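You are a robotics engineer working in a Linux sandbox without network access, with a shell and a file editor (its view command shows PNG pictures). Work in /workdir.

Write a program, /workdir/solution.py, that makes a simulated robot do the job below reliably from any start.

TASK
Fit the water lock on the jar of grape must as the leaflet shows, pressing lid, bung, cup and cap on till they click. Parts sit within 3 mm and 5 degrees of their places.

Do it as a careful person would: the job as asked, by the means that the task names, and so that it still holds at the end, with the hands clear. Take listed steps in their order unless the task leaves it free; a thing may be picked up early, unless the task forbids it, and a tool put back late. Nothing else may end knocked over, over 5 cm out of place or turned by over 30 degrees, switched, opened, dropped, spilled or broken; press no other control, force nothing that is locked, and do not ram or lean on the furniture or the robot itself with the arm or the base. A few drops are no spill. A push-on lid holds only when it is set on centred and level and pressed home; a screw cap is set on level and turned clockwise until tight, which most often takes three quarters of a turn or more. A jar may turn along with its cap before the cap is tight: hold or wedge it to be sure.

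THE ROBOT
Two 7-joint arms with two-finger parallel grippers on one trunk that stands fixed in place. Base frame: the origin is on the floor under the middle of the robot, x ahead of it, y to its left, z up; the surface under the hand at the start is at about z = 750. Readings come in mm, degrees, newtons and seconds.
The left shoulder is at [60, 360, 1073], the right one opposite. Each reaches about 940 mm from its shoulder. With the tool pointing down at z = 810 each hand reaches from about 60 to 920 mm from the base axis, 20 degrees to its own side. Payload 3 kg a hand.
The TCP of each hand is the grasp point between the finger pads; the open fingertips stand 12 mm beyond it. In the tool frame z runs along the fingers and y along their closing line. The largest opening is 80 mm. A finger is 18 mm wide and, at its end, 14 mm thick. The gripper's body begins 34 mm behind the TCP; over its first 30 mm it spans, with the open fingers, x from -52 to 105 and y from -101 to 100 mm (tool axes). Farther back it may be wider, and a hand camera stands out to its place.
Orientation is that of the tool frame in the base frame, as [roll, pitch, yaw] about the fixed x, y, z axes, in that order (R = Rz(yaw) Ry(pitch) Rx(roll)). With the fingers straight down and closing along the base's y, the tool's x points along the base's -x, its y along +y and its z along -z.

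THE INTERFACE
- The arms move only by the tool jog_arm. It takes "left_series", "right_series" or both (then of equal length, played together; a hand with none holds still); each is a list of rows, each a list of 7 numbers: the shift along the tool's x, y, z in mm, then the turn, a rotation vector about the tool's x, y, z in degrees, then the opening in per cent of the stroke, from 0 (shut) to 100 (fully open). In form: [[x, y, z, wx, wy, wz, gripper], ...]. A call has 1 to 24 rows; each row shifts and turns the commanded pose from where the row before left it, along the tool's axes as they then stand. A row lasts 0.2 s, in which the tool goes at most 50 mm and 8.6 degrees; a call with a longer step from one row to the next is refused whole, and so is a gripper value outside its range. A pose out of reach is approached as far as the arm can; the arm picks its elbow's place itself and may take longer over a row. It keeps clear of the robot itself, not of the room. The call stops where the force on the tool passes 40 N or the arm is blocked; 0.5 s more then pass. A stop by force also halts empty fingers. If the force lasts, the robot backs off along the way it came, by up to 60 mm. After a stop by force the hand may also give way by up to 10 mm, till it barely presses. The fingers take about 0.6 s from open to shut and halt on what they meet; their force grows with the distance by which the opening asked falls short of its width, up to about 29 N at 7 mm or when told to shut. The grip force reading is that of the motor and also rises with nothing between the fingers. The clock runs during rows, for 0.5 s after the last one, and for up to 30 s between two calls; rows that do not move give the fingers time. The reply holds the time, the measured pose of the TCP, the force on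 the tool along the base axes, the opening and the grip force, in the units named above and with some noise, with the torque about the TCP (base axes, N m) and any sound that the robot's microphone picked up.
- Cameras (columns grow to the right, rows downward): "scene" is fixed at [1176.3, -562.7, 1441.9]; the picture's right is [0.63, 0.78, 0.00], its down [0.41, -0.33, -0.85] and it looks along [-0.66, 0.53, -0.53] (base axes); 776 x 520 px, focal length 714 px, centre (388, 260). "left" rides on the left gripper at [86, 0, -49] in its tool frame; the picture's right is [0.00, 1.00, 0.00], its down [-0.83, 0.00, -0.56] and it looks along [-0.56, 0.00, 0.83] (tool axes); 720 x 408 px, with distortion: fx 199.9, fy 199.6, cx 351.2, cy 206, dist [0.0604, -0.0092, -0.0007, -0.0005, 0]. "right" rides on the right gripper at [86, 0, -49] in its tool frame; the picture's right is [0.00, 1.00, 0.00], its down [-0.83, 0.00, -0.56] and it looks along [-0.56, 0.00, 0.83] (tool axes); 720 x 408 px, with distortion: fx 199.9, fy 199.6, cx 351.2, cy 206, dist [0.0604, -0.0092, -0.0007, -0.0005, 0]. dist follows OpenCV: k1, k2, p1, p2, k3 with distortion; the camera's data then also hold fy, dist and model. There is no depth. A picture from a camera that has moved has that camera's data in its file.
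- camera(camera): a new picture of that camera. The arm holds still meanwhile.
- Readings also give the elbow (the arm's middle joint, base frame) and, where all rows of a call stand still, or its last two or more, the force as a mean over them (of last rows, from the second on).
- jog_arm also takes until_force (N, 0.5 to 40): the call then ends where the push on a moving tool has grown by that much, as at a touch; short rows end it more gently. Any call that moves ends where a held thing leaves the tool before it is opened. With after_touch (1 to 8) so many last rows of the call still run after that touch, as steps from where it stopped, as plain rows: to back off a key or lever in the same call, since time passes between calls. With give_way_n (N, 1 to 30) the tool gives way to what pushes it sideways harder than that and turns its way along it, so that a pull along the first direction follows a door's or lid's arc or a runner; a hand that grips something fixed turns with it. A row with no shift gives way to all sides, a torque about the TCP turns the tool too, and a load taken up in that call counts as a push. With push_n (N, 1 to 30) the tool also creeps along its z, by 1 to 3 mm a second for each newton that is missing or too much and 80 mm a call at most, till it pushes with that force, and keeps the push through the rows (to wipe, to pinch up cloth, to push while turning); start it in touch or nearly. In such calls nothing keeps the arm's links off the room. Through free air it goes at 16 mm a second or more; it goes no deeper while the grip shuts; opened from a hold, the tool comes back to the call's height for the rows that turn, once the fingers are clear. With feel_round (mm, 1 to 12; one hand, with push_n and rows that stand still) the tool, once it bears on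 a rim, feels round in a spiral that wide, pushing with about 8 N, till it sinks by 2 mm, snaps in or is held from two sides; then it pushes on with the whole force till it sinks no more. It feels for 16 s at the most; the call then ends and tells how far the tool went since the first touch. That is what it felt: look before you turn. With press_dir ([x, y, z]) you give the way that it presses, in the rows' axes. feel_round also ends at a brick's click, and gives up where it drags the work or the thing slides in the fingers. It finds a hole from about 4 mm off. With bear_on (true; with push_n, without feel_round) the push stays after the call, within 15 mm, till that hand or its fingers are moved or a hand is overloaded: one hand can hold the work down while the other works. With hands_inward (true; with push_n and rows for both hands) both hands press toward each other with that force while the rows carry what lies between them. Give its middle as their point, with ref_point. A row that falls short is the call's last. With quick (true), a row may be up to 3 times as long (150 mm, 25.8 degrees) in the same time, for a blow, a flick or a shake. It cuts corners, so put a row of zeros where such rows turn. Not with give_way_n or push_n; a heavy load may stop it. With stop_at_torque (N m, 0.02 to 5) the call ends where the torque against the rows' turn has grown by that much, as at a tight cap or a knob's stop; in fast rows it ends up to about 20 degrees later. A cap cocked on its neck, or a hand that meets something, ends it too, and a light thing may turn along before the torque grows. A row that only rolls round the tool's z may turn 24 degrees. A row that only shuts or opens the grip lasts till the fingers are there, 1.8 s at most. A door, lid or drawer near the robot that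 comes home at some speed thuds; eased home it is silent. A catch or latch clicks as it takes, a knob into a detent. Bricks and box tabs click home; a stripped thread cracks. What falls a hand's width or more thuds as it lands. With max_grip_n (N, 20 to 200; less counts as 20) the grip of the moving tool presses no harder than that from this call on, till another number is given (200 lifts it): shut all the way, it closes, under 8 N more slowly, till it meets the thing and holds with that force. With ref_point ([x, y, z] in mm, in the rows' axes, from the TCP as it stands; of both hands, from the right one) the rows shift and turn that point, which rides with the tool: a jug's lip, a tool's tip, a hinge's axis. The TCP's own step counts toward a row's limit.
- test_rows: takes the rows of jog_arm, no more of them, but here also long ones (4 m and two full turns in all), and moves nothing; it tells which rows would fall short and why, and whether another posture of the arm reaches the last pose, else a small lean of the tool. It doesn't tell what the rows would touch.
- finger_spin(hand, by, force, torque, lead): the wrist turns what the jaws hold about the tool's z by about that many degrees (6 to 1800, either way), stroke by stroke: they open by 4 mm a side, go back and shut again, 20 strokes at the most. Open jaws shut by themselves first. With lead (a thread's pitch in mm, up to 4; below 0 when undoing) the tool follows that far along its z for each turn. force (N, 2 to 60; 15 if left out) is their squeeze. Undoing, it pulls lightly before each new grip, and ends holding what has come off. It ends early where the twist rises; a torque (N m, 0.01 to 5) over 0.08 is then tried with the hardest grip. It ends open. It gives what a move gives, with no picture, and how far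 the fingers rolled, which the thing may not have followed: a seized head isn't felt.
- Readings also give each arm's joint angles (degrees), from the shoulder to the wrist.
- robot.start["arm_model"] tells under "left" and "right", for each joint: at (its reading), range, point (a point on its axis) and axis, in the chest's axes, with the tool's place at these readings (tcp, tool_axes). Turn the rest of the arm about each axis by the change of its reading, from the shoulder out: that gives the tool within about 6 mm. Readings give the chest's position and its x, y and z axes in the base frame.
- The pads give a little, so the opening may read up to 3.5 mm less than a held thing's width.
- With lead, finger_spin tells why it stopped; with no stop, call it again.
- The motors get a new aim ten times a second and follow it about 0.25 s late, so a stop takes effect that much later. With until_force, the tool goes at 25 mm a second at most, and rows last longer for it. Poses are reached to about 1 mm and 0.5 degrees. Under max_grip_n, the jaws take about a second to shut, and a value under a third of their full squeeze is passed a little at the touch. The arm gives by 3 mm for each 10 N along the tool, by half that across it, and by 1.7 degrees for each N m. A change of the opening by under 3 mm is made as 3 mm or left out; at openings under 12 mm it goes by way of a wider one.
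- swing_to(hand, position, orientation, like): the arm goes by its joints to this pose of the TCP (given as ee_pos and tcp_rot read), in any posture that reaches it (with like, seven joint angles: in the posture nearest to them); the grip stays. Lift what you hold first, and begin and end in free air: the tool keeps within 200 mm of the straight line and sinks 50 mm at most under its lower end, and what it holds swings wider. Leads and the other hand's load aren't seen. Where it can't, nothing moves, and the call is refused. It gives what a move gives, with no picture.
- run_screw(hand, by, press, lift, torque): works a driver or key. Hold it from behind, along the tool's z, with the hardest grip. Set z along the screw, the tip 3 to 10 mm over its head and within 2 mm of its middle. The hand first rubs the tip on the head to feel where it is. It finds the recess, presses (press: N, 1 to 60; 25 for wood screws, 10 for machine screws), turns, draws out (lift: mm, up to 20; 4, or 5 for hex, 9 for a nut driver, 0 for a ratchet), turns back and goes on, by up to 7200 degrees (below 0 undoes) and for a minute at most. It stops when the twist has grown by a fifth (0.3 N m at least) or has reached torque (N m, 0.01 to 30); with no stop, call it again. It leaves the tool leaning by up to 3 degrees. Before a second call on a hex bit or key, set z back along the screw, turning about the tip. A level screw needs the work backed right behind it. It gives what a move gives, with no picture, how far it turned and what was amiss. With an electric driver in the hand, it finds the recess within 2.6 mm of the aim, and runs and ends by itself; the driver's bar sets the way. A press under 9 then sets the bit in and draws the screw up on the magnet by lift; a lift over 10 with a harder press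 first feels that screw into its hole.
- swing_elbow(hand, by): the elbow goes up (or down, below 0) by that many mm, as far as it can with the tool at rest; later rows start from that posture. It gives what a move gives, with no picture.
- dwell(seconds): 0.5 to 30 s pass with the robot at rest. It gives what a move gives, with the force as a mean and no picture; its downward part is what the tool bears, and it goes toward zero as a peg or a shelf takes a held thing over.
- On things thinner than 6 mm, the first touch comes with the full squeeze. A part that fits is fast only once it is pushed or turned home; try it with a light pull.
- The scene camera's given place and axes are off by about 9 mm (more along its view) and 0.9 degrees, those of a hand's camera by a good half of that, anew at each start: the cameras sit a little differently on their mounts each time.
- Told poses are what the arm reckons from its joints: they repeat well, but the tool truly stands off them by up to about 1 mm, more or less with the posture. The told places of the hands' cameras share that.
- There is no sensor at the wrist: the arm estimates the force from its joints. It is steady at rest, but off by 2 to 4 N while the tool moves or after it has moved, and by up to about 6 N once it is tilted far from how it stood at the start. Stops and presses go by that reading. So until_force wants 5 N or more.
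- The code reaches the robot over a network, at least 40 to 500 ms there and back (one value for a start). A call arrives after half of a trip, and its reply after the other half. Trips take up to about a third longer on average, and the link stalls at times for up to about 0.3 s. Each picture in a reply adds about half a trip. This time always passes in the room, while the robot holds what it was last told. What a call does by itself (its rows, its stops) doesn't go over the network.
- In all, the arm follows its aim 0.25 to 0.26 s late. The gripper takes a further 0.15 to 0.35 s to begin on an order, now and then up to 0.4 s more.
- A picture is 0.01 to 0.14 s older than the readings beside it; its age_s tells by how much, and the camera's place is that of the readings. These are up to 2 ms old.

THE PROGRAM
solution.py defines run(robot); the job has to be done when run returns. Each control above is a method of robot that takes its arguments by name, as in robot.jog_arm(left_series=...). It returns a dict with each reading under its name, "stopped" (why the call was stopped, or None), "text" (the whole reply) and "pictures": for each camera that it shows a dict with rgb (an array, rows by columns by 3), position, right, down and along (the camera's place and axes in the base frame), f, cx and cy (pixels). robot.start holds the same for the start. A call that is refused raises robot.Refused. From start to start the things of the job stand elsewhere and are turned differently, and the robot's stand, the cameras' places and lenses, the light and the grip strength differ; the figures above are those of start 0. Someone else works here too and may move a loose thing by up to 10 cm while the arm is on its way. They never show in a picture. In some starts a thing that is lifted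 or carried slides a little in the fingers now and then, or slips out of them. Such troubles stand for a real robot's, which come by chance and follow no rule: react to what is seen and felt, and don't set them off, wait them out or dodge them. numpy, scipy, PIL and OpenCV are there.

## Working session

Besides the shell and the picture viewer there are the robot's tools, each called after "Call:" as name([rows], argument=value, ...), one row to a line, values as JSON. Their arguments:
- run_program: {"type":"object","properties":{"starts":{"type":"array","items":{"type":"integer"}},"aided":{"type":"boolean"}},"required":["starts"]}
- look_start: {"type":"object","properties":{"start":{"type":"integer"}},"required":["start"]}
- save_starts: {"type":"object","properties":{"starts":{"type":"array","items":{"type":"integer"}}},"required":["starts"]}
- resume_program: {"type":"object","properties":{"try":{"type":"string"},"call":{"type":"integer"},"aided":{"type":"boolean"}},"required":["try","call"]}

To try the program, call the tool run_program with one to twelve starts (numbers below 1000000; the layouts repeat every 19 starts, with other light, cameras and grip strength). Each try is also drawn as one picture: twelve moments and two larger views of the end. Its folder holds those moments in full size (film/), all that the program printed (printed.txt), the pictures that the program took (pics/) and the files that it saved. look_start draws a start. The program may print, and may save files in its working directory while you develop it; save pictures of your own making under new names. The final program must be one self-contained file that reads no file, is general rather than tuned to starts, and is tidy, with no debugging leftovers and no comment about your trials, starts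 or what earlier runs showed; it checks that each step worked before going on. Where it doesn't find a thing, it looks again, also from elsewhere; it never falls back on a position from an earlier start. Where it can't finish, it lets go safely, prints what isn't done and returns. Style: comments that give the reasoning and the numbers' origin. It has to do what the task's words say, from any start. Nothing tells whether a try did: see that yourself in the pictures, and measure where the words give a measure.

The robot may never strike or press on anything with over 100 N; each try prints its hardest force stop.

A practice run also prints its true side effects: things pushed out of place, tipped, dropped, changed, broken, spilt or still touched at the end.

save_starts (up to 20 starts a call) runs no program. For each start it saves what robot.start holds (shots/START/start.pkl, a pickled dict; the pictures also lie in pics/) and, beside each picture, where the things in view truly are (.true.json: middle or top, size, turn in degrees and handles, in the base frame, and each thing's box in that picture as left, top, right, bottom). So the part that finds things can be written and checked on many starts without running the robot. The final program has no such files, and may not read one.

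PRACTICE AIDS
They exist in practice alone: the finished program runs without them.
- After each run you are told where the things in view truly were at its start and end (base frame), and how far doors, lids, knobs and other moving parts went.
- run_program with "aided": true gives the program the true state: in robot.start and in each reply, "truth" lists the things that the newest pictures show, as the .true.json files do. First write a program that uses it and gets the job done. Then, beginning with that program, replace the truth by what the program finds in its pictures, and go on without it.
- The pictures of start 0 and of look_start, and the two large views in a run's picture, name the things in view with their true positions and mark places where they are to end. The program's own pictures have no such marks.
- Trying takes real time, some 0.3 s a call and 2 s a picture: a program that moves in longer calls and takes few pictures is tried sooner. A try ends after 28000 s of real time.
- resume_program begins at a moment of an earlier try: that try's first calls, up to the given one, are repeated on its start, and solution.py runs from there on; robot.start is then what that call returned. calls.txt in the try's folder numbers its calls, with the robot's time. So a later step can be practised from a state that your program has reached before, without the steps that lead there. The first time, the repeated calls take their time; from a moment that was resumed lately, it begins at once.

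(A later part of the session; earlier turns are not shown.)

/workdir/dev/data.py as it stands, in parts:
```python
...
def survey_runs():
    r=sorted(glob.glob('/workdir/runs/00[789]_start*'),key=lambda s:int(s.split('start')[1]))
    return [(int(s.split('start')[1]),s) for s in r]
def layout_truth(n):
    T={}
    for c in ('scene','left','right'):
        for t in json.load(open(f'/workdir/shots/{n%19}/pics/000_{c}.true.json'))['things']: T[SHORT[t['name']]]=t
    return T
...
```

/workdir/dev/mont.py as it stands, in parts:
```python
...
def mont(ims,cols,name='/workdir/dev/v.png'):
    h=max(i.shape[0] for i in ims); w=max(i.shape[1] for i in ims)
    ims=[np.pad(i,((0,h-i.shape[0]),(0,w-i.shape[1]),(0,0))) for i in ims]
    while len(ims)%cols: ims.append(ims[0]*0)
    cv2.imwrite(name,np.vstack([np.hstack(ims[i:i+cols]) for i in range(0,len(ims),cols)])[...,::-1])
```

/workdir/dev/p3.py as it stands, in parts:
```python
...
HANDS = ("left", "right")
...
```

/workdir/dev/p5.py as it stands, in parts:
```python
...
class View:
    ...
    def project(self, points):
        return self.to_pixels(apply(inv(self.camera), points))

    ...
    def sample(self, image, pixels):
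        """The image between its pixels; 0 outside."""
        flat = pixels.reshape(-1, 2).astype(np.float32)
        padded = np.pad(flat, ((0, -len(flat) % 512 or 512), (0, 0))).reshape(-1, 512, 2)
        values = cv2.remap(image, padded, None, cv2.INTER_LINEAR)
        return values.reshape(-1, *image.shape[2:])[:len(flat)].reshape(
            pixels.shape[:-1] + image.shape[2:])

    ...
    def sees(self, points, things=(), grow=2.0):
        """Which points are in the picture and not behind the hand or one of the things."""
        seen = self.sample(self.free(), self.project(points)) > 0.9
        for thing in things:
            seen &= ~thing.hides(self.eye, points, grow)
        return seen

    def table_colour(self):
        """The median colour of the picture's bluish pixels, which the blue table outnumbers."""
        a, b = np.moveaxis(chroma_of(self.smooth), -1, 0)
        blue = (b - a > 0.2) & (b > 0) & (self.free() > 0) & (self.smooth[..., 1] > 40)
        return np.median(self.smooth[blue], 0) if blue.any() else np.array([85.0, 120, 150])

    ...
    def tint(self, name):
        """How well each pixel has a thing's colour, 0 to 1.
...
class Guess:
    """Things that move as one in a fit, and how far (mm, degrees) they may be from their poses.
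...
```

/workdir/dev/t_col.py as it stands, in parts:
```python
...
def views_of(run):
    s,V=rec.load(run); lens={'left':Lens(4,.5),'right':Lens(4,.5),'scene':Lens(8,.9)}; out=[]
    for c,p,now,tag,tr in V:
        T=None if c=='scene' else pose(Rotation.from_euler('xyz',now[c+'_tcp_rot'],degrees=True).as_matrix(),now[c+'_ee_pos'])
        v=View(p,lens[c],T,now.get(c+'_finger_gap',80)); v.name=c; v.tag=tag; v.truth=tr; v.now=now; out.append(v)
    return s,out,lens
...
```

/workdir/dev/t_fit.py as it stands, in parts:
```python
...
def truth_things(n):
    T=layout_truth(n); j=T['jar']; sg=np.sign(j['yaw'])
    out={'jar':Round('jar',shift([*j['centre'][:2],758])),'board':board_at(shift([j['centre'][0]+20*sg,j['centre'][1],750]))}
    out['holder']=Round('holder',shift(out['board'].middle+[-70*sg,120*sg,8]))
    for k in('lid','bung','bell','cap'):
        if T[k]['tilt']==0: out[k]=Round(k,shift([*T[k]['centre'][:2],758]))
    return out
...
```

```bash
cd /workdir; cat dev/p4.py dev/p5.py
```

```text
# -------------------------------------------------------------------------------------- motion


class Trouble(Exception):
    """A step did not go as planned; the text says what was seen or felt."""


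class Balls:
    """An obstacle made of balls: the arm that is not at work."""
    name = "other arm"

    def __init__(self, centres, radii):
        self.centres, self.radii = centres, radii

    def distance(self, points):
        squares = (np.sum(points ** 2, -1)[..., None] - 2 * points @ self.centres.T
                   + np.sum(self.centres ** 2, -1))
        return (np.sqrt(squares.clip(0)) - self.radii).min(-1)


class Driver:
    """Moves the arms and keeps the newest readings."""
    OPEN = 80.0
    # Elbow up and the hand high beside its own shoulder, out of the other arm's way.
    PARKED = np.array([-14.0, -18, 0, 122, 0, 76, -14])

    def __init__(self, robot):
        self.robot, self.now = robot, robot.start
        self.arms = {hand: Arm(hand, robot.start) for hand in HANDS}
        self.asked = {hand: min(self.gap(hand), self.OPEN) for hand in HANDS}
        self.load = dict.fromkeys(HANDS)         # the held part, posed in the tool frame
        self.heard = ""

    # -- readings
    def tool(self, hand):
        rotation = Rotation.from_euler("xyz", self.now[hand + "_tcp_rot"], degrees=True)
        return pose(rotation.as_matrix(), self.now[hand + "_ee_pos"])

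    def joints(self, hand):
        return np.array(self.now[hand + "_joint angles"])

    def gap(self, hand):
        return self.now[hand + "_finger_gap"]

    def force(self, hand):
        return np.array(self.now[hand + "_wrist_force"])

    def note(self, reply):
        self.now = reply
        self.heard += "".join(line for line in reply["text"].splitlines() if line.startswith("heard"))
        return reply["stopped"]

    # -- what is free
    def idle_arm(self, hand, parked=False):
        other = HANDS[1 - HANDS.index(hand)]
        q = self.PARKED if parked else self.joints(other)
        T, centres, radii = self.arms[other].balls(q[None])
        gripper = np.array([(0, y, z, 55) for y in (-60, 0, 60) for z in (-20, -80, -140)]
                           + [(85, 0, -60, 40), (0, 0, -200, 55), (0, 0, -250, 55)], float)
        return Balls(np.vstack([centres[0], apply(T[0], gripper[:, :3])]),
                     np.r_[radii, gripper[:, 3]] + 15)

    @staticmethod
    def hand_room(hand, tools, things, gap, load=None):
        """Clearance of the hand, and of what it holds, at these tool poses."""
        balls = [hand_balls(hand), finger_balls(gap)]
        if load is not None:
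            balls.append(load.balls())
            balls[-1][:, :3] = apply(load.T, balls[-1][:, :3])
        balls = np.vstack(balls)
        return clearance(apply(tools, balls[:, :3]), balls[:, 3], things)

    def link_room(self, hand, q, things):
        """Clearance of the arm's links, less 8 mm as the arm picks its own elbow place."""
        _, centres, radii = self.arms[hand].balls(q)
        return clearance(centres, radii + 8, things)

    def postures(self, hand, goals, things):
        """The easiest clear posture for each tool pose, and its cost (inf where there is none)."""
        arm = self.arms[hand]
        swivels = (0, -45, 45)
        seeds = np.vstack([arm.seeds(goals, swivel) for swivel in swivels])
        q, met = arm.solve(np.tile(goals, (len(swivels), 1, 1)), seeds, 30, 0.15)
        cost = self.posture_cost(hand, q, met, things) + 0.3 * np.abs(q[:, 2]) / 45
        q, cost = q.reshape(len(swivels), -1, 7), cost.reshape(len(swivels), -1)
        best, each = cost.argmin(0), np.arange(len(goals))
        return q[best, each], cost[best, each]

    def posture_cost(self, hand, q, met, things):
        room = self.link_room(hand, q, things + [self.idle_arm(hand, parked=True)])
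        cost = self.arms[hand].strain(q) + np.clip(1 - room / 25, 0, 1)
        # Under 40 degrees of bend the elbow is near its stretched, singular posture.
        return np.where(met & (room > 0) & (q[:, 3] > 40), cost, np.inf)

    def follow(self, hand, q, waypoints, things):
        """Postures after straight moves through batches of tool poses, and the worst cost."""
        worst = np.zeros(len(q))
        for goals in waypoints:
            q, met = self.arms[hand].solve(goals, q, 8)
            worst = np.maximum(worst, self.posture_cost(hand, q, met, things))
        return q, worst

    # -- moves
    def jog(self, hand, rows, **options):
        for first in range(0, len(rows), 24):
            series = {hand + "_series": [[float(v) for v in row] for row in rows[first:first + 24]]}
            stopped = self.note(self.robot.jog_arm(**series, **options))
            if stopped:
                return stopped
        return None

    def still(self, hand, count):
        return [[0, 0, 0, 0, 0, 0, self.asked[hand] / self.OPEN * 100]] * count

    def line(self, hand, goal, step=25.0, **options):
        """Go straight to a tool pose in rows of so many mm; gives why it stopped, if it did."""
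        here = self.tool(hand)
        mm, degrees = gap_between(here, goal)
        way = np.concatenate([here[None], blend(here, goal, int(max(mm / step, degrees / 5)) + 1)])
        steps = inv(way[:-1]) @ way[1:]
        turns = Rotation.from_matrix(steps[:, :3, :3]).as_rotvec(degrees=True)
        opening = self.still(hand, 1)[0][6]
        return self.jog(hand, [[*s[:3, 3], *w, opening] for s, w in zip(steps, turns)], **options)

    def settle(self, hand, goal, within=0.35):
        """Go to a tool pose in free air and work off what the joints' friction leaves over."""
        for _ in range(4):
            mm, degrees = gap_between(self.tool(hand), goal)
            if mm < within and degrees < 0.4:
                return
            if self.line(hand, goal):
                break
        if gap_between(self.tool(hand), goal)[0] > 2.5:
            raise Trouble(f"the {hand} hand did not reach its pose")

    def jaws(self, hand, gap):
        self.asked[hand] = min(gap, self.OPEN)
        self.jog(hand, self.still(hand, 1))
        self.jog(hand, self.still(hand, 1))      # the pads spring back, and the reading with them

    def way_room(self, hand, corners, things):
        """Clearances along a way that runs straight in the joints from corner to corner."""
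        q = np.vstack([np.linspace(a, b, int(np.abs(b - a).max() / 1.5) + 2)
                       for a, b in zip(corners, corners[1:])])
        things = things + [self.idle_arm(hand)]
        tools = self.arms[hand].forward(q)[0]
        return np.minimum(self.link_room(hand, q, things),
                          self.hand_room(hand, tools, things, self.gap(hand), self.load[hand]))

    def find_way(self, hand, goal, things):
        """Corners of a clear way to a posture: straight, else over raised or random ones."""
        arm, here = self.arms[hand], self.joints(hand)
        random = np.random.default_rng(0)

        def raised(q, by):
            T = arm.forward(q[None])[0][0]
            inward = unit((arm.shoulder - T[:3, 3]) * [1, 1, 0])
            return arm.solve(moved(T, by * (Z + 0.2 * inward))[None], q)[0][0]

        def ways():
            yield []
            for a, b in ((0, 60), (60, 0), (130, 0), (0, 130), (130, 60), (60, 130), (220, 60),
                         (60, 220), (250, 250)):
                yield [raised(q, by) for q, by in ((here, a), (goal, b)) if by]
            for _ in range(60):
                a, b = (raised(q, random.uniform(0, 250)) for q in (here, goal))
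                middle = (a + b) / 2 + random.normal(0, 15, 7) - [0, 15, 0, 0, 0, 0, 0]
                yield [a, np.clip(middle, arm.low + 10, arm.high - 10), b]

        best, best_score = None, -np.inf
        for between in ways():
            corners = [here] + between + [goal]
            room = self.way_room(hand, corners, things)
            # Wanted: 25 mm all the way, but no more than the ends have close to the ends.
            ramp = 2.0 * np.arange(len(room)) - 2
            wanted = np.minimum(25, np.minimum(room[0] + ramp, room[-1] + ramp[::-1]))
            score = (room - wanted).min()
            if score >= 0:
                return corners
            if score > best_score and room.min() >= min(6, room[0] - 1, room[-1] - 1):
                best, best_score = corners, score
        if best is None:
            raise Trouble(f"the {hand} arm has no clear way")
        return best

    def travel(self, hand, goal, things):
        """Swing the arm to a posture through free air."""
        corners = self.find_way(hand, goal, things)
        for a, b in zip(corners, corners[1:]):
            # Short legs keep each swing close to the way that was checked.
            legs = int((np.abs(b - a) / [35, 35, 45, 35, 60, 45, 100]).max()) + 1
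            for q in np.linspace(a, b, legs + 1)[1:]:
                T = self.arms[hand].forward(q[None])[0][0]
                angles = Rotation.from_matrix(T[:3, :3]).as_euler("xyz", degrees=True)
                try:
                    stopped = self.note(self.robot.swing_to(
                        hand=hand, position=T[:3, 3].tolist(), orientation=angles.tolist(),
                        like=q.tolist()))
                except self.robot.Refused as refusal:
                    raise Trouble(f"a swing of the {hand} arm was refused: {refusal}") from None
                if stopped:
                    raise Trouble(f"a swing of the {hand} arm stopped: {stopped}")

    def park(self, hand, things):
        if np.abs(self.joints(hand) - self.PARKED).max() > 6:
            self.travel(hand, self.PARKED, things)

    def bring(self, hand, goal, things):
        """Park the other arm, then swing this one to a posture."""
        self.park(HANDS[1 - HANDS.index(hand)], things)
        self.travel(hand, goal, things)


# ------------------------------------------------------------------------------------ pictures


def chroma_of(rgb):
    """log(R / G) and log(B / G): free of brightness, and a colour cast only shifts them."""
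    logs = np.log(rgb + 6)
    return logs[..., ::2] - logs[..., 1:2]


def ramp(value, zero, one):
    return np.clip((value - zero) / (one - zero), 0, 1)


class Lens:
    """What is learnt about one camera: how it truly sits on its mount, and its colour cast."""

    def __init__(self, mm, degrees):
        self.error = np.eye(4)                  # the true camera in the told camera's frame
        self.information = np.diag(np.repeat([1 / mm, 1 / np.radians(degrees)], 3) ** 2)
        self.table_colour = None


class View:
    """One picture with its camera.  Cameras have x to the right, y down and z along the view."""

    def __init__(self, picture, lens, tool=None, gap=80.0, arm=None):
        self.rgb = picture["rgb"].astype(np.float32)
        self.smooth = cv2.GaussianBlur(self.rgb, (0, 0), 0.7)
        self.size = np.array(self.rgb.shape[1::-1])
        axes = np.column_stack([picture[key] for key in ("right", "down", "along")])
        self.told = pose(Rotation.from_matrix(axes).as_matrix(), picture["position"])
        self.focal = np.array([picture["f"], picture.get("fy", picture["f"])])
        self.centre = np.array([picture["cx"], picture["cy"]])
        self.dist = np.array(picture.get("dist", np.zeros(5)), float)
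        self.lens, self.tool, self.gap = lens, tool, gap
        self.drift = np.eye(4)                  # the arm's own small error in this one posture
        self.cache = {}

    @property
    def camera(self):
        return self.told @ self.drift @ self.lens.error

    @property
    def eye(self):
        return self.camera[:3, 3]

    def to_pixels(self, p):
        """Pixels of points in the camera's frame (OpenCV's lens model)."""
        k1, k2, p1, p2, k3 = self.dist
        x, y = np.moveaxis(p[..., :2] / np.maximum(p[..., 2:], 1e-3), -1, 0)
        r2 = x * x + y * y
        # The model folds back far outside the picture, so it is cut off there.
        radial = np.where(r2 < 4.5, 1 + r2 * (k1 + r2 * (k2 + r2 * k3)), 2)
        bent = np.stack([x * radial + 2 * p1 * x * y + p2 * (r2 + 2 * x * x),
                         y * radial + 2 * p2 * x * y + p1 * (r2 + 2 * y * y)], -1)
        return np.clip(self.centre + self.focal * bent, -3000, 3000)

    def project(self, points):
        return self.to_pixels(apply(inv(self.camera), points))

    def rays(self, pixels):
        K = np.array([[self.focal[0], 0, self.centre[0]], [0, self.focal[1], self.centre[1]], Z])
        flat = cv2.undistortPoints(np.array(pixels, float).reshape(-1, 1, 2), K, self.dist)[:, 0]
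        return unit(np.column_stack([flat, np.ones(len(flat))])) @ self.camera[:3, :3].T

    def on_level(self, pixels, z):
        """Where the pixels' rays meet a level plane."""
        rays = self.rays(pixels)
        return self.eye + rays * ((z - self.eye[2]) / np.minimum(rays[:, 2], -1e-3))[:, None]

    def sample(self, image, pixels):
        """The image between its pixels; 0 outside."""
        flat = pixels.reshape(-1, 2).astype(np.float32)
        padded = np.pad(flat, ((0, -len(flat) % 512 or 512), (0, 0))).reshape(-1, 512, 2)
        values = cv2.remap(image, padded, None, cv2.INTER_LINEAR)
        return values.reshape(-1, *image.shape[2:])[:len(flat)].reshape(
            pixels.shape[:-1] + image.shape[2:])

    def free(self):
        """1 where the picture shows more than its border and the hand's own fingers and body."""
        if "free" not in self.cache:
            mask = np.zeros(self.rgb.shape[:2], np.uint8)
            mask[3:-3, 3:-3] = 1
            if self.tool is not None:
                g = self.gap / 2
                pieces = [[(x, y, -33) for x in (-30, 22) for y in (-102, 102)]
                          + [(22, y, -60) for y in (-102, 102)]]
                for s in (-1, 1):
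                    pieces.append([(x, s * y, z) for x in (-9, 9) for y in (g, g + 14) for z in (12, -8)])
                    pieces.append([(x, s * y, z) for x in (-10.5, 10.5) for y, z in (
                        (g + 4, -6), (g + 15, 0), (g + 27, -22), (g + 27, -36), (g + 3, -36))])
                for piece in pieces:
                    hull = cv2.convexHull(self.project(apply(self.tool, np.array(piece, float)))
                                          .round().astype(np.int32))
                    cv2.fillConvexPoly(mask, hull, 0)
                    cv2.polylines(mask, [hull], True, 0, 5)
            self.cache["free"] = mask.astype(np.float32)
        return self.cache["free"]

    def sees(self, points, things=(), grow=2.0):
        """Which points are in the picture and not behind the hand or one of the things."""
        seen = self.sample(self.free(), self.project(points)) > 0.9
        for thing in things:
            seen &= ~thing.hides(self.eye, points, grow)
        return seen

    def table_colour(self):
        """The median colour of the picture's bluish pixels, which the blue table outnumbers."""
        a, b = np.moveaxis(chroma_of(self.smooth), -1, 0)
        blue = (b - a > 0.2) & (b > 0) & (self.free() > 0) & (self.smooth[..., 1] > 40)
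        return np.median(self.smooth[blue], 0) if blue.any() else np.array([85.0, 120, 150])

    def colour(self):
        """Redness, blueness and log brightness of each pixel, all 0 for the table."""
        if "colour" not in self.cache:
            table = self.table_colour()
            cast = table if self.lens.table_colour is None else self.lens.table_colour
            bright = np.log((self.smooth.sum(-1) + 18) / (table.sum() + 18))
            self.cache["colour"] = (*np.moveaxis(chroma_of(self.smooth) - chroma_of(cast), -1, 0), bright)
        return self.cache["colour"]

    def tint(self, name):
        """How well each pixel has a thing's colour, 0 to 1.

        Measured (redness, blueness): table (0, 0), cup (0.13, -0.12), lid and paper (0.23, -0.18),
        wood (0.41, -0.48), must (0.65, 0.03), bung (1.2, -0.31), cap (-0.5, -0.74),
        bell (-0.25, 0.4).  The limits lie between these."""
        if name not in self.cache:
            a, b, bright = self.colour()
            self.cache[name] = {
                "jar": lambda: ramp(a, 0.36, 0.48) * ramp(a, 0.95, 0.8) * ramp(b, -0.2, -0.08)
                * ramp(bright, -0.7, -0.5),
                "bung": lambda: ramp(a, 0.72, 0.92) * ramp(a + b, 0.3, 0.5),
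                "cap": lambda: ramp(-a - b, 0.3, 0.6) * ramp(-b, 0.15, 0.35),
                "bell": lambda: ramp(b - 0.5 * a, 0.17, 0.32) * ramp(a, 0.2, 0.1),
                "lid": lambda: ramp(np.hypot(a - 0.24, b + 0.19), 0.13, 0.07) * ramp(bright, -0.7, -0.3),
                "cup": lambda: ramp(np.hypot(a - 0.13, b + 0.12), 0.14, 0.05) * ramp(bright, -0.6, -0.3),
                "board": lambda: ramp(np.hypot(a - 0.45, b + 0.5), 0.3, 0.18),
                "holder": lambda: ramp(np.hypot(a - 0.52, b + 0.52), 0.3, 0.18),
                "leaflet": lambda: ramp(np.hypot(a - 0.25, b + 0.19), 0.16, 0.09),
            }[name]().astype(np.float32)
        return self.cache[name]


# -------------------------------------------------------------------------- fitting the models


def match_edges(view, thing, things, reach):
    """Look for a thing's edges within reach pixels of where its pose puts them.

    Gives the visible edge points, their normals in the picture, how far along its normal each
    edge was found, how much each find counts (0 for none), and which points lie on the outline."""
    eye, focal = view.eye, view.focal[0]
    mm_per_pixel = np.linalg.norm(thing.middle - eye) / focal
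    points, along, dark = thing.edges(eye, np.clip(2.5 * mm_per_pixel, 1.5, 5))
    keep = view.sees(points, [t for t in things if t is not thing], 1.5 * mm_per_pixel)
    keep &= ~thing.hides(eye, points, -0.2)
    points, along, dark = points[keep], along[keep], dark[keep]
    if not len(points):
        return points, np.zeros((0, 2)), np.zeros(0), np.zeros(0), np.zeros(0, bool)
    pixels = view.project(points)
    tangent = unit(view.project(points + 0.3 * along) - pixels)
    normal = tangent[:, ::-1] * [1, -1]
    # Rays that pass the point on either side tell whether it is on the outline, and which way in.
    ahead, behind = (thing.hides(eye, eye + 3000 * view.rays(pixels + s * normal)) for s in (1, -1))
    inward = np.where(dark, 0, ahead.astype(int) - behind)

    offsets = np.arange(-reach - 5, reach + 5.1, 0.5)
    across = pixels[:, None] + offsets[:, None] * normal[:, None]
    profile = np.mean([view.sample(view.smooth, across + s * tangent[:, None]) for s in (-1, 0, 1)], 0)

    def both_sides(values, by):
        return np.roll(values, by, 1), np.roll(values, -by, 1)

    step = np.subtract(*both_sides(profile, 1))
    # Shadows and highlights are grey steps, so a change of hue counts for more.
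    strength = np.sqrt(np.mean(step ** 2, -1) + 2 * np.var(step, -1))
    grey = profile.mean(-1)
    line_width = 3 if thing.name == "jar" else 1.2
    sides = both_sides(grey, int(np.clip(round(line_width / mm_per_pixel + 3), 4, 8)))
    ridge = (np.mean(sides, 0) - grey) * (np.minimum(*sides) > grey + 2)
    strength = np.where(dark[:, None], ridge / 2, strength)
    tint = view.sample(view.tint(thing.name), across)
    contrast = -inward[:, None] * np.subtract(*both_sides(tint, 4))
    trust = np.where(inward[:, None] != 0, 0.15 + contrast.clip(0), 1)
    before, after = both_sides(strength, 1)
    peak = (strength >= before) & (strength > after) & (np.abs(offsets) <= reach) & (strength > 1.5)
    score = peak * np.sqrt(strength.clip(0, 25)) * trust * np.exp(-(offsets / reach) ** 2)
    i = np.arange(len(points)), score.argmax(1)
    bend = np.minimum(before[i] + after[i] - 2 * strength[i], -1e-6)
    found = offsets[i[1]] + np.clip(0.25 * (before[i] - after[i]) / bend, -0.25, 0.25)
    weight = (score[i] > 0) * ramp(strength[i], 1, 5) * np.minimum(1, 0.25 + trust[i])
    outline = (inward != 0) | dark
    # Inner edges have one colour on both sides and are easily mixed up: they only fine-tune.
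    return points, normal, found, weight * np.where(outline, 1, 0.4 * (reach < 3)), outline


class Guess:
    """Things that move as one in a fit, and how far (mm, degrees) they may be from their poses.

    The poses of held things are in the tool frame."""

    def __init__(self, things, mm, degrees, held=False):
        self.things, self.held = [thing for thing in things], held
        self.pivot = things[0].middle
        self.information = np.diag(1 / np.r_[np.broadcast_to(mm, 3),
                                             np.radians(np.broadcast_to(degrees, 3))] ** 2)
        self.change = np.zeros(6)
        self.seen, self.agreement = 0, 0.0      # outline points in view; the share that fit

    def seen_in(self, view):
        return [t.at(view.tool @ t.T) for t in self.things] if self.held else self.things

    def step(self, change):
        pivot = self.pivot + self.change[:3]
        motion = shift(pivot) @ small_motion(change) @ shift(-pivot)
        self.things = [t.at(motion @ t.T) for t in self.things]
        self.change += change


def small_motion(change):
    return pose(Rotation.from_rotvec(change[3:]).as_matrix(), change[:3])


def fit(guesses, views, others=(), reaches=(5, 3, 2, 1.5), calibrate=False):
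    """Move the guesses till their edges lie on those in the views (robust least squares).

    With calibrate, the cameras' mounting errors are found as well and kept for later fits.  That
    needs views from hands that are turned differently; each may be off by the arm's own error."""
    lenses = list({id(view.lens): view.lens for view in views}.values()) if calibrate else []
    drifting = list(views) if calibrate else []
    drift_information = np.diag(np.repeat([1 / 0.4, 1 / np.radians(0.06)], 3) ** 2)
    priors = ([g.information for g in guesses] + [lens.information for lens in lenses]
              + [drift_information] * len(drifting))
    prior = linalg.block_diag(*priors)
    total = np.concatenate([g.change for g in guesses] + [np.zeros(6 * len(lenses + drifting))])
    for reach in reaches:
        rows, misses, weights, tally = [], [], [], np.zeros((len(guesses), 2))
        for v, view in enumerate(views):
            shown = [g.seen_in(view) for g in guesses]
            things = [*others, *itertools.chain(*shown)]
            to_camera = inv(view.camera)
            for k, guess in enumerate(guesses):
                for thing in shown[k]:
                    points, normal, found, weight, outline = match_edges(view, thing, things, reach)
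                    tally[k] += outline.sum(), np.sum(outline * weight * (np.abs(found) < 1))
                    p = apply(to_camera, points)
                    # How far each point slides along its normal for a mm along the camera's axes.
                    slide = np.column_stack([np.sum((view.to_pixels(p + 0.1 * axis) - view.to_pixels(p))
                                                    * normal, 1) / 0.1 for axis in (X, Y, Z)])
                    frame = to_camera @ view.tool if guess.held else to_camera
                    own = slide @ frame[:3, :3]
                    lever = apply(inv(frame), p) - guess.pivot - guess.change[:3]
                    J = np.zeros((len(p), len(priors), 6))
                    J[:, k] = np.hstack([own, np.cross(lever, own)])
                    if calibrate:
                        of_camera = -np.hstack([slide, np.cross(p, slide)])
                        J[:, len(guesses) + lenses.index(view.lens)] = of_camera
                        J[:, len(guesses) + len(lenses) + v] = of_camera * (not guess.held)
                    rows.append(J.reshape(len(p), len(prior)))
                    misses.append(found)
                    weights.append(weight)
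        J, miss, weight = np.vstack(rows), np.concatenate(misses), np.concatenate(weights)
        change = np.zeros(len(prior))
        for scale in np.geomspace(reach, max(0.4, reach / 4), 5):
            # An edge is found to 0.3 px, but neighbours err alike: each counts as 1 px.
            w = weight / (1 + ((miss - J @ change) / scale) ** 2) ** 1.5
            information = prior + J.T @ (J * w[:, None])
            change = np.linalg.solve(information, J.T @ (w * miss) - prior @ total)
        total += change
        changes = iter(change.reshape(-1, 6))
        for guess, (seen, agreed) in zip(guesses, tally):
            guess.step(next(changes))
            guess.seen, guess.agreement = seen, agreed / max(seen, 1)
        for lens in lenses:
            lens.error = lens.error @ small_motion(next(changes))
        for view in drifting:
            view.drift = view.drift @ small_motion(next(changes))
    spread = np.linalg.inv(information)
    for k, lens in enumerate(lenses, len(guesses)):
        lens.information = np.linalg.inv(spread[6 * k:6 * k + 6, 6 * k:6 * k + 6])
```

```bash
cd /workdir; cat dev/x_survey.py dev/rec.py dev/data.py dev/t_col.py dev/t_fit.py dev/mont.py; ls runs; cat shots/0/pics/*scene*.true.json | head -150
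```

```text
import sys; sys.path.insert(0,'/workdir/dev')
from rec import Rec
import time
def viewpoint(d, hand, eye, target, yaw, things):
    yaws, tilts = (a.ravel() for a in np.meshgrid(yaw + np.arange(-180, 180, 20), np.arange(-50, 41, 10)))
    tools = tool_down(yaws, tilts)
    tools[:, :3, 3] = eye - tools[:, :3, :3] @ CAMERA_AT
    sight = unit(target - eye) @ tools[:, :3, :3]
    off = angle_between(sight, unit(CAMERA_ALONG + [0.15, 0, 0.1]))
    ok = (off < 25) & (d.hand_room(hand, tools, things, 80) > 10)
    if not ok.any(): return None, np.inf
    q, cost = d.postures(hand, tools[ok], things)
    cost += (off[ok] / 20) ** 2 + np.abs(yaws[ok] - yaw) / 40
    return q[cost.argmin()], cost.min()
def run(robot):
    robot=Rec(robot)
    d=Driver(robot)
    T={t['name']:np.array(t['centre']) for t in robot.start['truth']}
    jar=T['jar of grape must']*[1,1,0]
    roof=[Block('roof',shift([700,0,TABLE]),[(500,275),(-500,275),(-500,0),(500,0)],2400)]
    for hand in HANDS:
        s=SIDE[hand]
        for eye,yaw in (((-150,s*100,1140),0),((-10,s*240,1130),-s*80),((120,s*70,1140),-s*160)):
            t0=time.time()
            for back in (0,50,100,150):
                q,c=viewpoint(d,hand,jar+eye-[back,0,0],jar+[0,s*60,TABLE],yaw,roof)
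                if c<6: break
            t1=time.time()
            d.bring(hand,q,roof); d.jog(hand,d.still(hand,1))
            robot.camera(camera=hand)
    d.park('right',roof)
    robot.camera(camera='scene')
    robot.save()
"""dev only: records what a run saw"""
import pickle, cv2, numpy as np
class Rec:
    def __init__(s, robot): s._r=robot; s.start=robot.start; s.Refused=robot.Refused; s.log=[]; s.tag=''
    def __getattr__(s, name):
        f=getattr(s._r,name)
        def call(**kw):
            r=f(**kw); d=dict(r)
            d['pictures']={c:{**p,'rgb':cv2.imencode('.png',p['rgb'])[1]} for c,p in r.get('pictures',{}).items()}
            s.log.append((name,kw,s.tag,d)); return r
        return call
    def save(s,name='rec.pkl'): pickle.dump(dict(start=dict(s.start),log=s.log),open(name,'wb'))
def load(run):
    """-> start, list of (camera, picture, readings, tag, truth)"""
    L=pickle.load(open(run+'/rec.pkl','rb')); now=L['start']; out=[]
    for name,kw,tag,d in L['log']:
        if 'left_ee_pos' in d: now=d
        for c,p in d['pictures'].items():
            out.append((c,{**p,'rgb':cv2.imdecode(p['rgb'],1)},now,tag,d.get('truth')))
    return L['start'],out
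"""dev only: survey data and truth"""
import glob, json, re, sys; sys.path.insert(0,'/workdir/dev')
import numpy as np, rec
from mont import mont
SHORT={'water lock bell':'bell','collared lid':'lid','rubber bung':'bung','water lock cup':'cup','vented cap':'cap','jar of grape must':'jar','wine board':'board','water lock leaflet':'leaflet'}
def survey_runs():
    r=sorted(glob.glob('/workdir/runs/00[789]_start*'),key=lambda s:int(s.split('start')[1]))
    return [(int(s.split('start')[1]),s) for s in r]
def layout_truth(n):
    T={}
    for c in ('scene','left','right'):
        for t in json.load(open(f'/workdir/shots/{n%19}/pics/000_{c}.true.json'))['things']: T[SHORT[t['name']]]=t
    return T
def source(*parts): return ''.join(open(f'/workdir/dev/p{i}.py').read() for i in parts)
from data import *
exec(source(1,2,3,4,5))
def views_of(run):
    s,V=rec.load(run); lens={'left':Lens(4,.5),'right':Lens(4,.5),'scene':Lens(8,.9)}; out=[]
    for c,p,now,tag,tr in V:
        T=None if c=='scene' else pose(Rotation.from_euler('xyz',now[c+'_tcp_rot'],degrees=True).as_matrix(),now[c+'_ee_pos'])
        v=View(p,lens[c],T,now.get(c+'_finger_gap',80)); v.name=c; v.tag=tag; v.truth=tr; v.now=now; out.append(v)
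    return s,out,lens
if __name__=='__main__':
    R={}
    for n,run in survey_runs():
        s,V,lens=views_of(run); T=layout_truth(n); jar=Round('jar',shift([*T['jar']['centre'][:2],758]))
        for c in lens: lens[c].table_colour=np.median([v.table_colour() for v in V if v.name==c],0)
        for v in V:
            R.setdefault('tablechroma',[]).append([*chroma_of(v.table_colour()),v.table_colour().sum()/3])
            P={k:np.array(T[k]['centre'],float) for k in ('bell','cup','cap','bung')}
            P['lid']=np.array(T['lid']['centre'])+[0,30,0.]; P['must']=jar.T[:3,3]+[0,0,115]; P['wood']=jar.T[:3,3]+[0,-90*np.sign(T['jar']['yaw']),0]
            P['bung']=P['bung']+[0,0,5]
            for k,p in P.items():
                if v.name=='scene' and k!='must': continue
                if not v.sees(p[None],[] if k=='must' else [jar],12)[0]: continue
                u=v.project(p[None])[0].round().astype(int); C=np.stack(v.colour(),-1)
                R.setdefault(k,[]).append(np.median(C[u[1]-2:u[1]+3,u[0]-2:u[0]+3].reshape(-1,3),0))
    for k,r in R.items():
        r=np.array(r); print(k.ljust(12),len(r),*[np.percentile(r[:,i],[3,15,50,85,97]).round(2) for i in range(3)])
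from t_col import *
import time
def draw(v,things,focus,half=40,zoom=4,reach=2):
    c=v.project(focus.middle[None])[0]; 
    M=np.array([[zoom,0,zoom*(half-c[0])],[0,zoom,zoom*(half-c[1])]])
    im=cv2.warpAffine(v.rgb,M,(int(2*half*zoom),)*2,flags=cv2.INTER_CUBIC).clip(0,255).astype(np.uint8)
    for t in things:
        if t.name in('leaflet',) and t is not focus: continue
        P,n,f,w,o=match_edges(v,t,things,reach)
        if not len(P): continue
        for u,fi,wi in zip(v.project(P),f,w):
            cv2.circle(im,tuple((M@[*u,1]).round().astype(int)),1,(0,255,0) if wi>0.2 and abs(fi)<0.7 else (255,255,0) if wi>0.2 else (255,0,0),-1)
    return im
def truth_things(n):
    T=layout_truth(n); j=T['jar']; sg=np.sign(j['yaw'])
    out={'jar':Round('jar',shift([*j['centre'][:2],758])),'board':board_at(shift([j['centre'][0]+20*sg,j['centre'][1],750]))}
    out['holder']=Round('holder',shift(out['board'].middle+[-70*sg,120*sg,8]))
    for k in('lid','bung','bell','cap'):
        if T[k]['tilt']==0: out[k]=Round(k,shift([*T[k]['centre'][:2],758]))
    return out
if __name__=='__main__':
  for n,run in survey_runs()[:10]:
    s,V,lens=views_of(run); V=V[:6]
    for c in HANDS: lens[c].table_colour=np.median([v.table_colour() for v in V if v.name==c],0)
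    TT=truth_things(n); t0=time.time()
    G={k:Guess([t],(10,10,0.5 if k=='board' else 3),(.1,.1,3) if k in('board','jar','holder') else 5) for k,t in TT.items()}
    fit(list(G.values()),V,reaches=(9,6,4,3,2,1.5),calibrate=True)
    print(n,round(time.time()-t0,1),*[f"{k}{np.round(g.things[0].middle-TT[k].middle,1)}{g.agreement:.2f}" for k,g in G.items()])
    print('    ',*[f"{np.round(lens[c].error[:3,3],1)} {Rotation.from_matrix(lens[c].error[:3,:3]).as_rotvec(degrees=True).round(2)} sd{np.sqrt(np.diag(inv(lens[c].information)))[:3].round(1)}" for c in HANDS])
import sys,pickle,cv2,numpy as np
def shots(run):
    L=pickle.load(open(run+'/log.pkl','rb'))
    return [(e[1],e[2],e[3]['pictures'][e[1]]) for e in L['log'] if e[0]=='shot']
def mont(ims,cols,name='/workdir/dev/v.png'):
    h=max(i.shape[0] for i in ims); w=max(i.shape[1] for i in ims)
    ims=[np.pad(i,((0,h-i.shape[0]),(0,w-i.shape[1]),(0,0))) for i in ims]
    while len(ims)%cols: ims.append(ims[0]*0)
    cv2.imwrite(name,np.vstack([np.hstack(ims[i:i+cols]) for i in range(0,len(ims),cols)])[...,::-1])
002_start4
003_start4
004_start15
005_start15
006_start15
007_start19
007_start30
008_start20
008_start21
008_start22
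008_start23
008_start24
008_start25
008_start26
008_start27
008_start28
009_start29
009_start31
009_start32
009_start33
009_start34
009_start35
009_start36
009_start37
{"time_s": 0.0, "things": [{"name": "water lock bell", "centre": [674.0, -134.0, 778.0], "size": [23.0, 23.0, 40.0], "yaw": -10.0, "tilt": 0, "foot_top_z": [758.0, 798.0], "box": [388, 405, 406, 439]}, {"name": "collared lid", "centre": [574.0, -192.0, 771.0], "size": [89.0, 89.0, 29.0], "yaw": -3.0, "tilt": 9, "foot_top_z": [750.0, 793.0], "box": [285, 380, 351, 437]}, {"name": "rubber bung", "centre": [609.0, -74.0, 771.0], "size": [34.0, 34.0, 26.0], "yaw": -29.0, "tilt": 0, "foot_top_z": [758.0, 784.0], "box": [388, 366, 412, 393]}, {"name": "water lock cup", "centre": [483.0, 224.0, 779.0], "size": [42.0, 42.0, 81.0], "yaw": 99.0, "tilt": 90, "foot_top_z": [758.0, 800.0], "box": [471, 245, 499, 281]}, {"name": "vented cap", "centre": [678.0, 237.0, 765.0], "size": [48.0, 48.0, 14.0], "yaw": -122.0, "tilt": 20, "foot_top_z": [747.0, 782.0], "box": [562, 313, 594, 335]}, {"name": "water lock leaflet", "centre": [327.0, -226.0, 883.0], "size": [420.0, 193.0, 265.0], "yaw": 95.0, "tilt": 0, "foot_top_z": [750.0, 1015.0], "box": [15, 173, 351, 438]}, {"name": "jar of grape must", "centre": [570.0, 25.0, 840.0], "size": [112.0, 112.0, 165.0], "yaw": 90.0, "tilt": 0, "foot_top_z": [758.0, 923.0], "box": [397, 240, 475, 367]}, {"name": "wine board", "centre": [590.0, 25.0, 768.0], "size": [420.0, 260.0, 36.0], "yaw": 90.0, "tilt": 0, "foot_top_z": [750.0, 786.0], "box": [278, 271, 597, 476]}]}
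```

```bash
cd /workdir/dev; cat > t_show.py <<'E'
from t_col import *
n=int(sys.argv[1]); run=dict(survey_runs())[n]
s,V,lens=views_of(run)
mont([v.rgb.astype(np.uint8) for v in V[:6]],2)
E
python t_show.py 20; python - <<'E'
import sys; sys.path.insert(0,'/workdir/dev')
from data import *
for n in range(19):
    T=layout_truth(n); j=np.array(T['jar']['centre'])
    print(n, 'jar',j[:2],T['jar']['yaw'], *[f"{k}({T[k]['centre'][0]-j[0]:.0f},{T[k]['centre'][1]-j[1]:.0f},{T[k]['centre'][2]:.0f} t{T[k]['tilt']})" for k in ('lid','bung','cup','bell','cap')])
E
```

```text
0 jar [570.  25.] 90.0 lid(4,-217,771 t9) bung(39,-99,771 t0) cup(-87,199,779 t90) bell(104,-159,778 t0) cap(108,212,765 t20)
1 jar [670. -75.] 90.0 lid(22,-154,772 t0) bung(119,-100,771 t0) cup(-65,159,779 t90) bell(148,96,778 t0) cap(110,155,765 t0)
2 jar [670. -25.] 90.0 lid(113,-185,772 t0) bung(102,-66,771 t0) cup(-104,112,779 t90) bell(168,218,761 t90) cap(80,107,765 t0)
3 jar [ 570. -125.] 90.0 lid(-10,-174,772 t0) bung(60,104,771 t0) cup(-79,199,779 t90) bell(88,-191,778 t0) cap(124,125,765 t0)
4 jar [ 620. -125.] 90.0 lid(-35,-145,772 t0) bung(96,-59,771 t0) cup(-13,157,779 t90) bell(178,-76,761 t90) cap(148,59,765 t0)
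5 jar [570. -75.] 90.0 lid(112,-169,772 t0) bung(73,91,771 t0) cup(-58,215,779 t90) bell(108,-46,778 t0) cap(129,159,765 t0)
6 jar [570. -25.] 90.0 lid(161,-162,771 t9) bung(51,-192,771 t0) cup(-92,211,779 t90) bell(145,-45,778 t0) cap(156,38,764 t17)
7 jar [680. -25.] -90.0 lid(27,132,772 t0) bung(-121,34,771 t0) cup(99,-92,779 t90) bell(-170,192,761 t90) cap(-56,-108,765 t0)
8 jar [570. -75.] 90.0 lid(-7,-209,772 t0) bung(65,113,771 t0) cup(-53,162,779 t90) bell(145,-125,778 t0) cap(109,46,765 t0)
9 jar [680. -25.] -90.0 lid(-2,185,772 t0) bung(-71,-142,771 t0) cup(79,-143,779 t90) bell(-147,137,778 t0) cap(-157,-97,763 t16)
10 jar [570. -75.] 90.0 lid(-11,-201,772 t0) bung(93,-70,771 t0) cup(-3,237,773 t78) bell(145,243,761 t90) cap(60,170,765 t0)
11 jar [780. -25.] -90.0 lid(-49,183,772 t0) bung(-132,81,771 t0) cup(-6,-165,779 t90) bell(-45,93,778 t0) cap(-133,-91,765 t0)
12 jar [570. -25.] 90.0 lid(-17,-184,772 t0) bung(119,-110,771 t0) cup(-84,139,779 t90) bell(138,-35,778 t0) cap(137,139,765 t0)
13 jar [680. -25.] -90.0 lid(24,209,772 t0) bung(-166,-22,765 t72) cup(85,-133,779 t90) bell(-149,79,778 t0) cap(-41,-127,765 t0)
14 jar [570. -25.] 90.0 lid(-19,-221,771 t9) bung(-23,-130,771 t0) cup(-108,189,779 t89) bell(56,133,778 t0) cap(101,-13,765 t0)
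15 jar [620. -25.] 90.0 lid(-37,-196,772 t0) bung(99,-185,771 t0) cup(-14,316,771 t90) bell(69,113,778 t0) cap(39,176,765 t0)
16 jar [ 570. -125.] 90.0 lid(17,-208,772 t0) bung(91,-109,771 t0) cup(-40,239,773 t79) bell(174,209,761 t90) cap(73,214,764 t18)
17 jar [680. -25.] -90.0 lid(13,173,772 t0) bung(-176,168,765 t72) cup(99,-173,779 t90) bell(-85,22,778 t0) cap(-160,-120,763 t14)
18 jar [680. -25.] -90.0 lid(22,201,772 t0) bung(-127,204,771 t0) cup(168,-180,771 t90) bell(-35,-168,778 t0) cap(-140,143,765 t0)
```

View /workdir/dev/v.png

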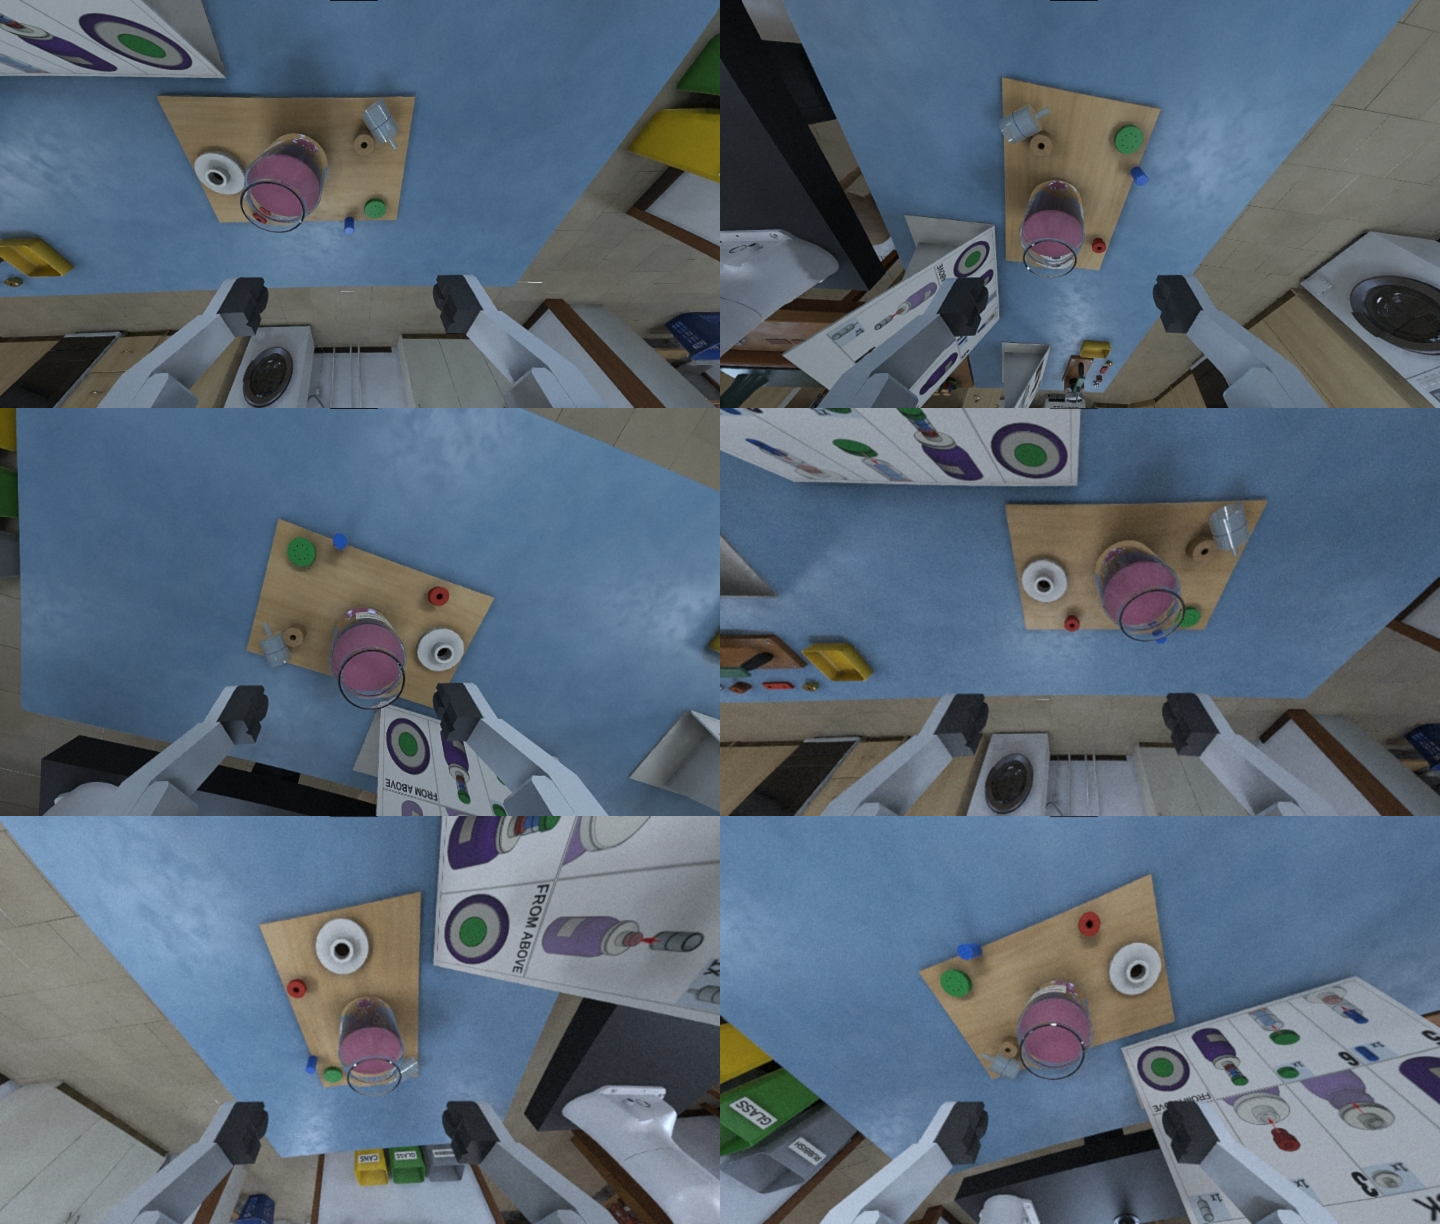

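```bash
cd /workdir/dev; cat > t_vote.py <<'E'
from t_fit import *
import pickle,os
def calibrated(n,run):
    s,V,lens=views_of(run); S=V[6]; V=V[:6]
    for c in HANDS: lens[c].table_colour=np.median([v.table_colour() for v in V if v.name==c],0)
    TT=truth_things(n); TT.pop('holder')
    G={k:Guess([t],(10,10,0.5 if k=='board' else 3),(.1,.1,3) if k in('board','jar','holder') else 5) for k,t in TT.items()}
    fit(list(G.values()),V,reaches=(9,6,4,3,2,1.5),calibrate=True)
    return s,V,{k:g.things[0] for k,g in G.items()}
if __name__=='__main__':
  ims=[]
  for n,run in survey_runs():
    if n%19 not in (0,4,9,10,15,18): continue
    s,V,TT=calibrated(n,run); c=np.array(layout_truth(n)['cup']['centre'],float)
    row=[]
    for v in V:
        u=v.project(c[None])[0]; M=np.array([[2.5,0,2.5*(40-u[0])],[0,2.5,2.5*(40-u[1])]])
        a=cv2.warpAffine(v.rgb,M,(200,200),flags=cv2.INTER_CUBIC).clip(0,255).astype(np.uint8)
        ims.append(a)
    g=np.stack(np.meshgrid(np.arange(-100,100.),np.arange(-100,100.),[0],indexing='ij'),-1).reshape(-1,3)+c
    w=np.array([v.sees(g,[TT['jar']]) for v in V]); t=np.array([v.sample(v.tint('cup'),v.project(g)) for v in V])
    m=(w*t).sum(0)/w.sum(0).clip(1)
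    ims.append(np.repeat((m.reshape(200,200,1)*255).astype(np.uint8),3,2))
  mont(ims,7)
E
python t_vote.py
```

```text
(no output)
```

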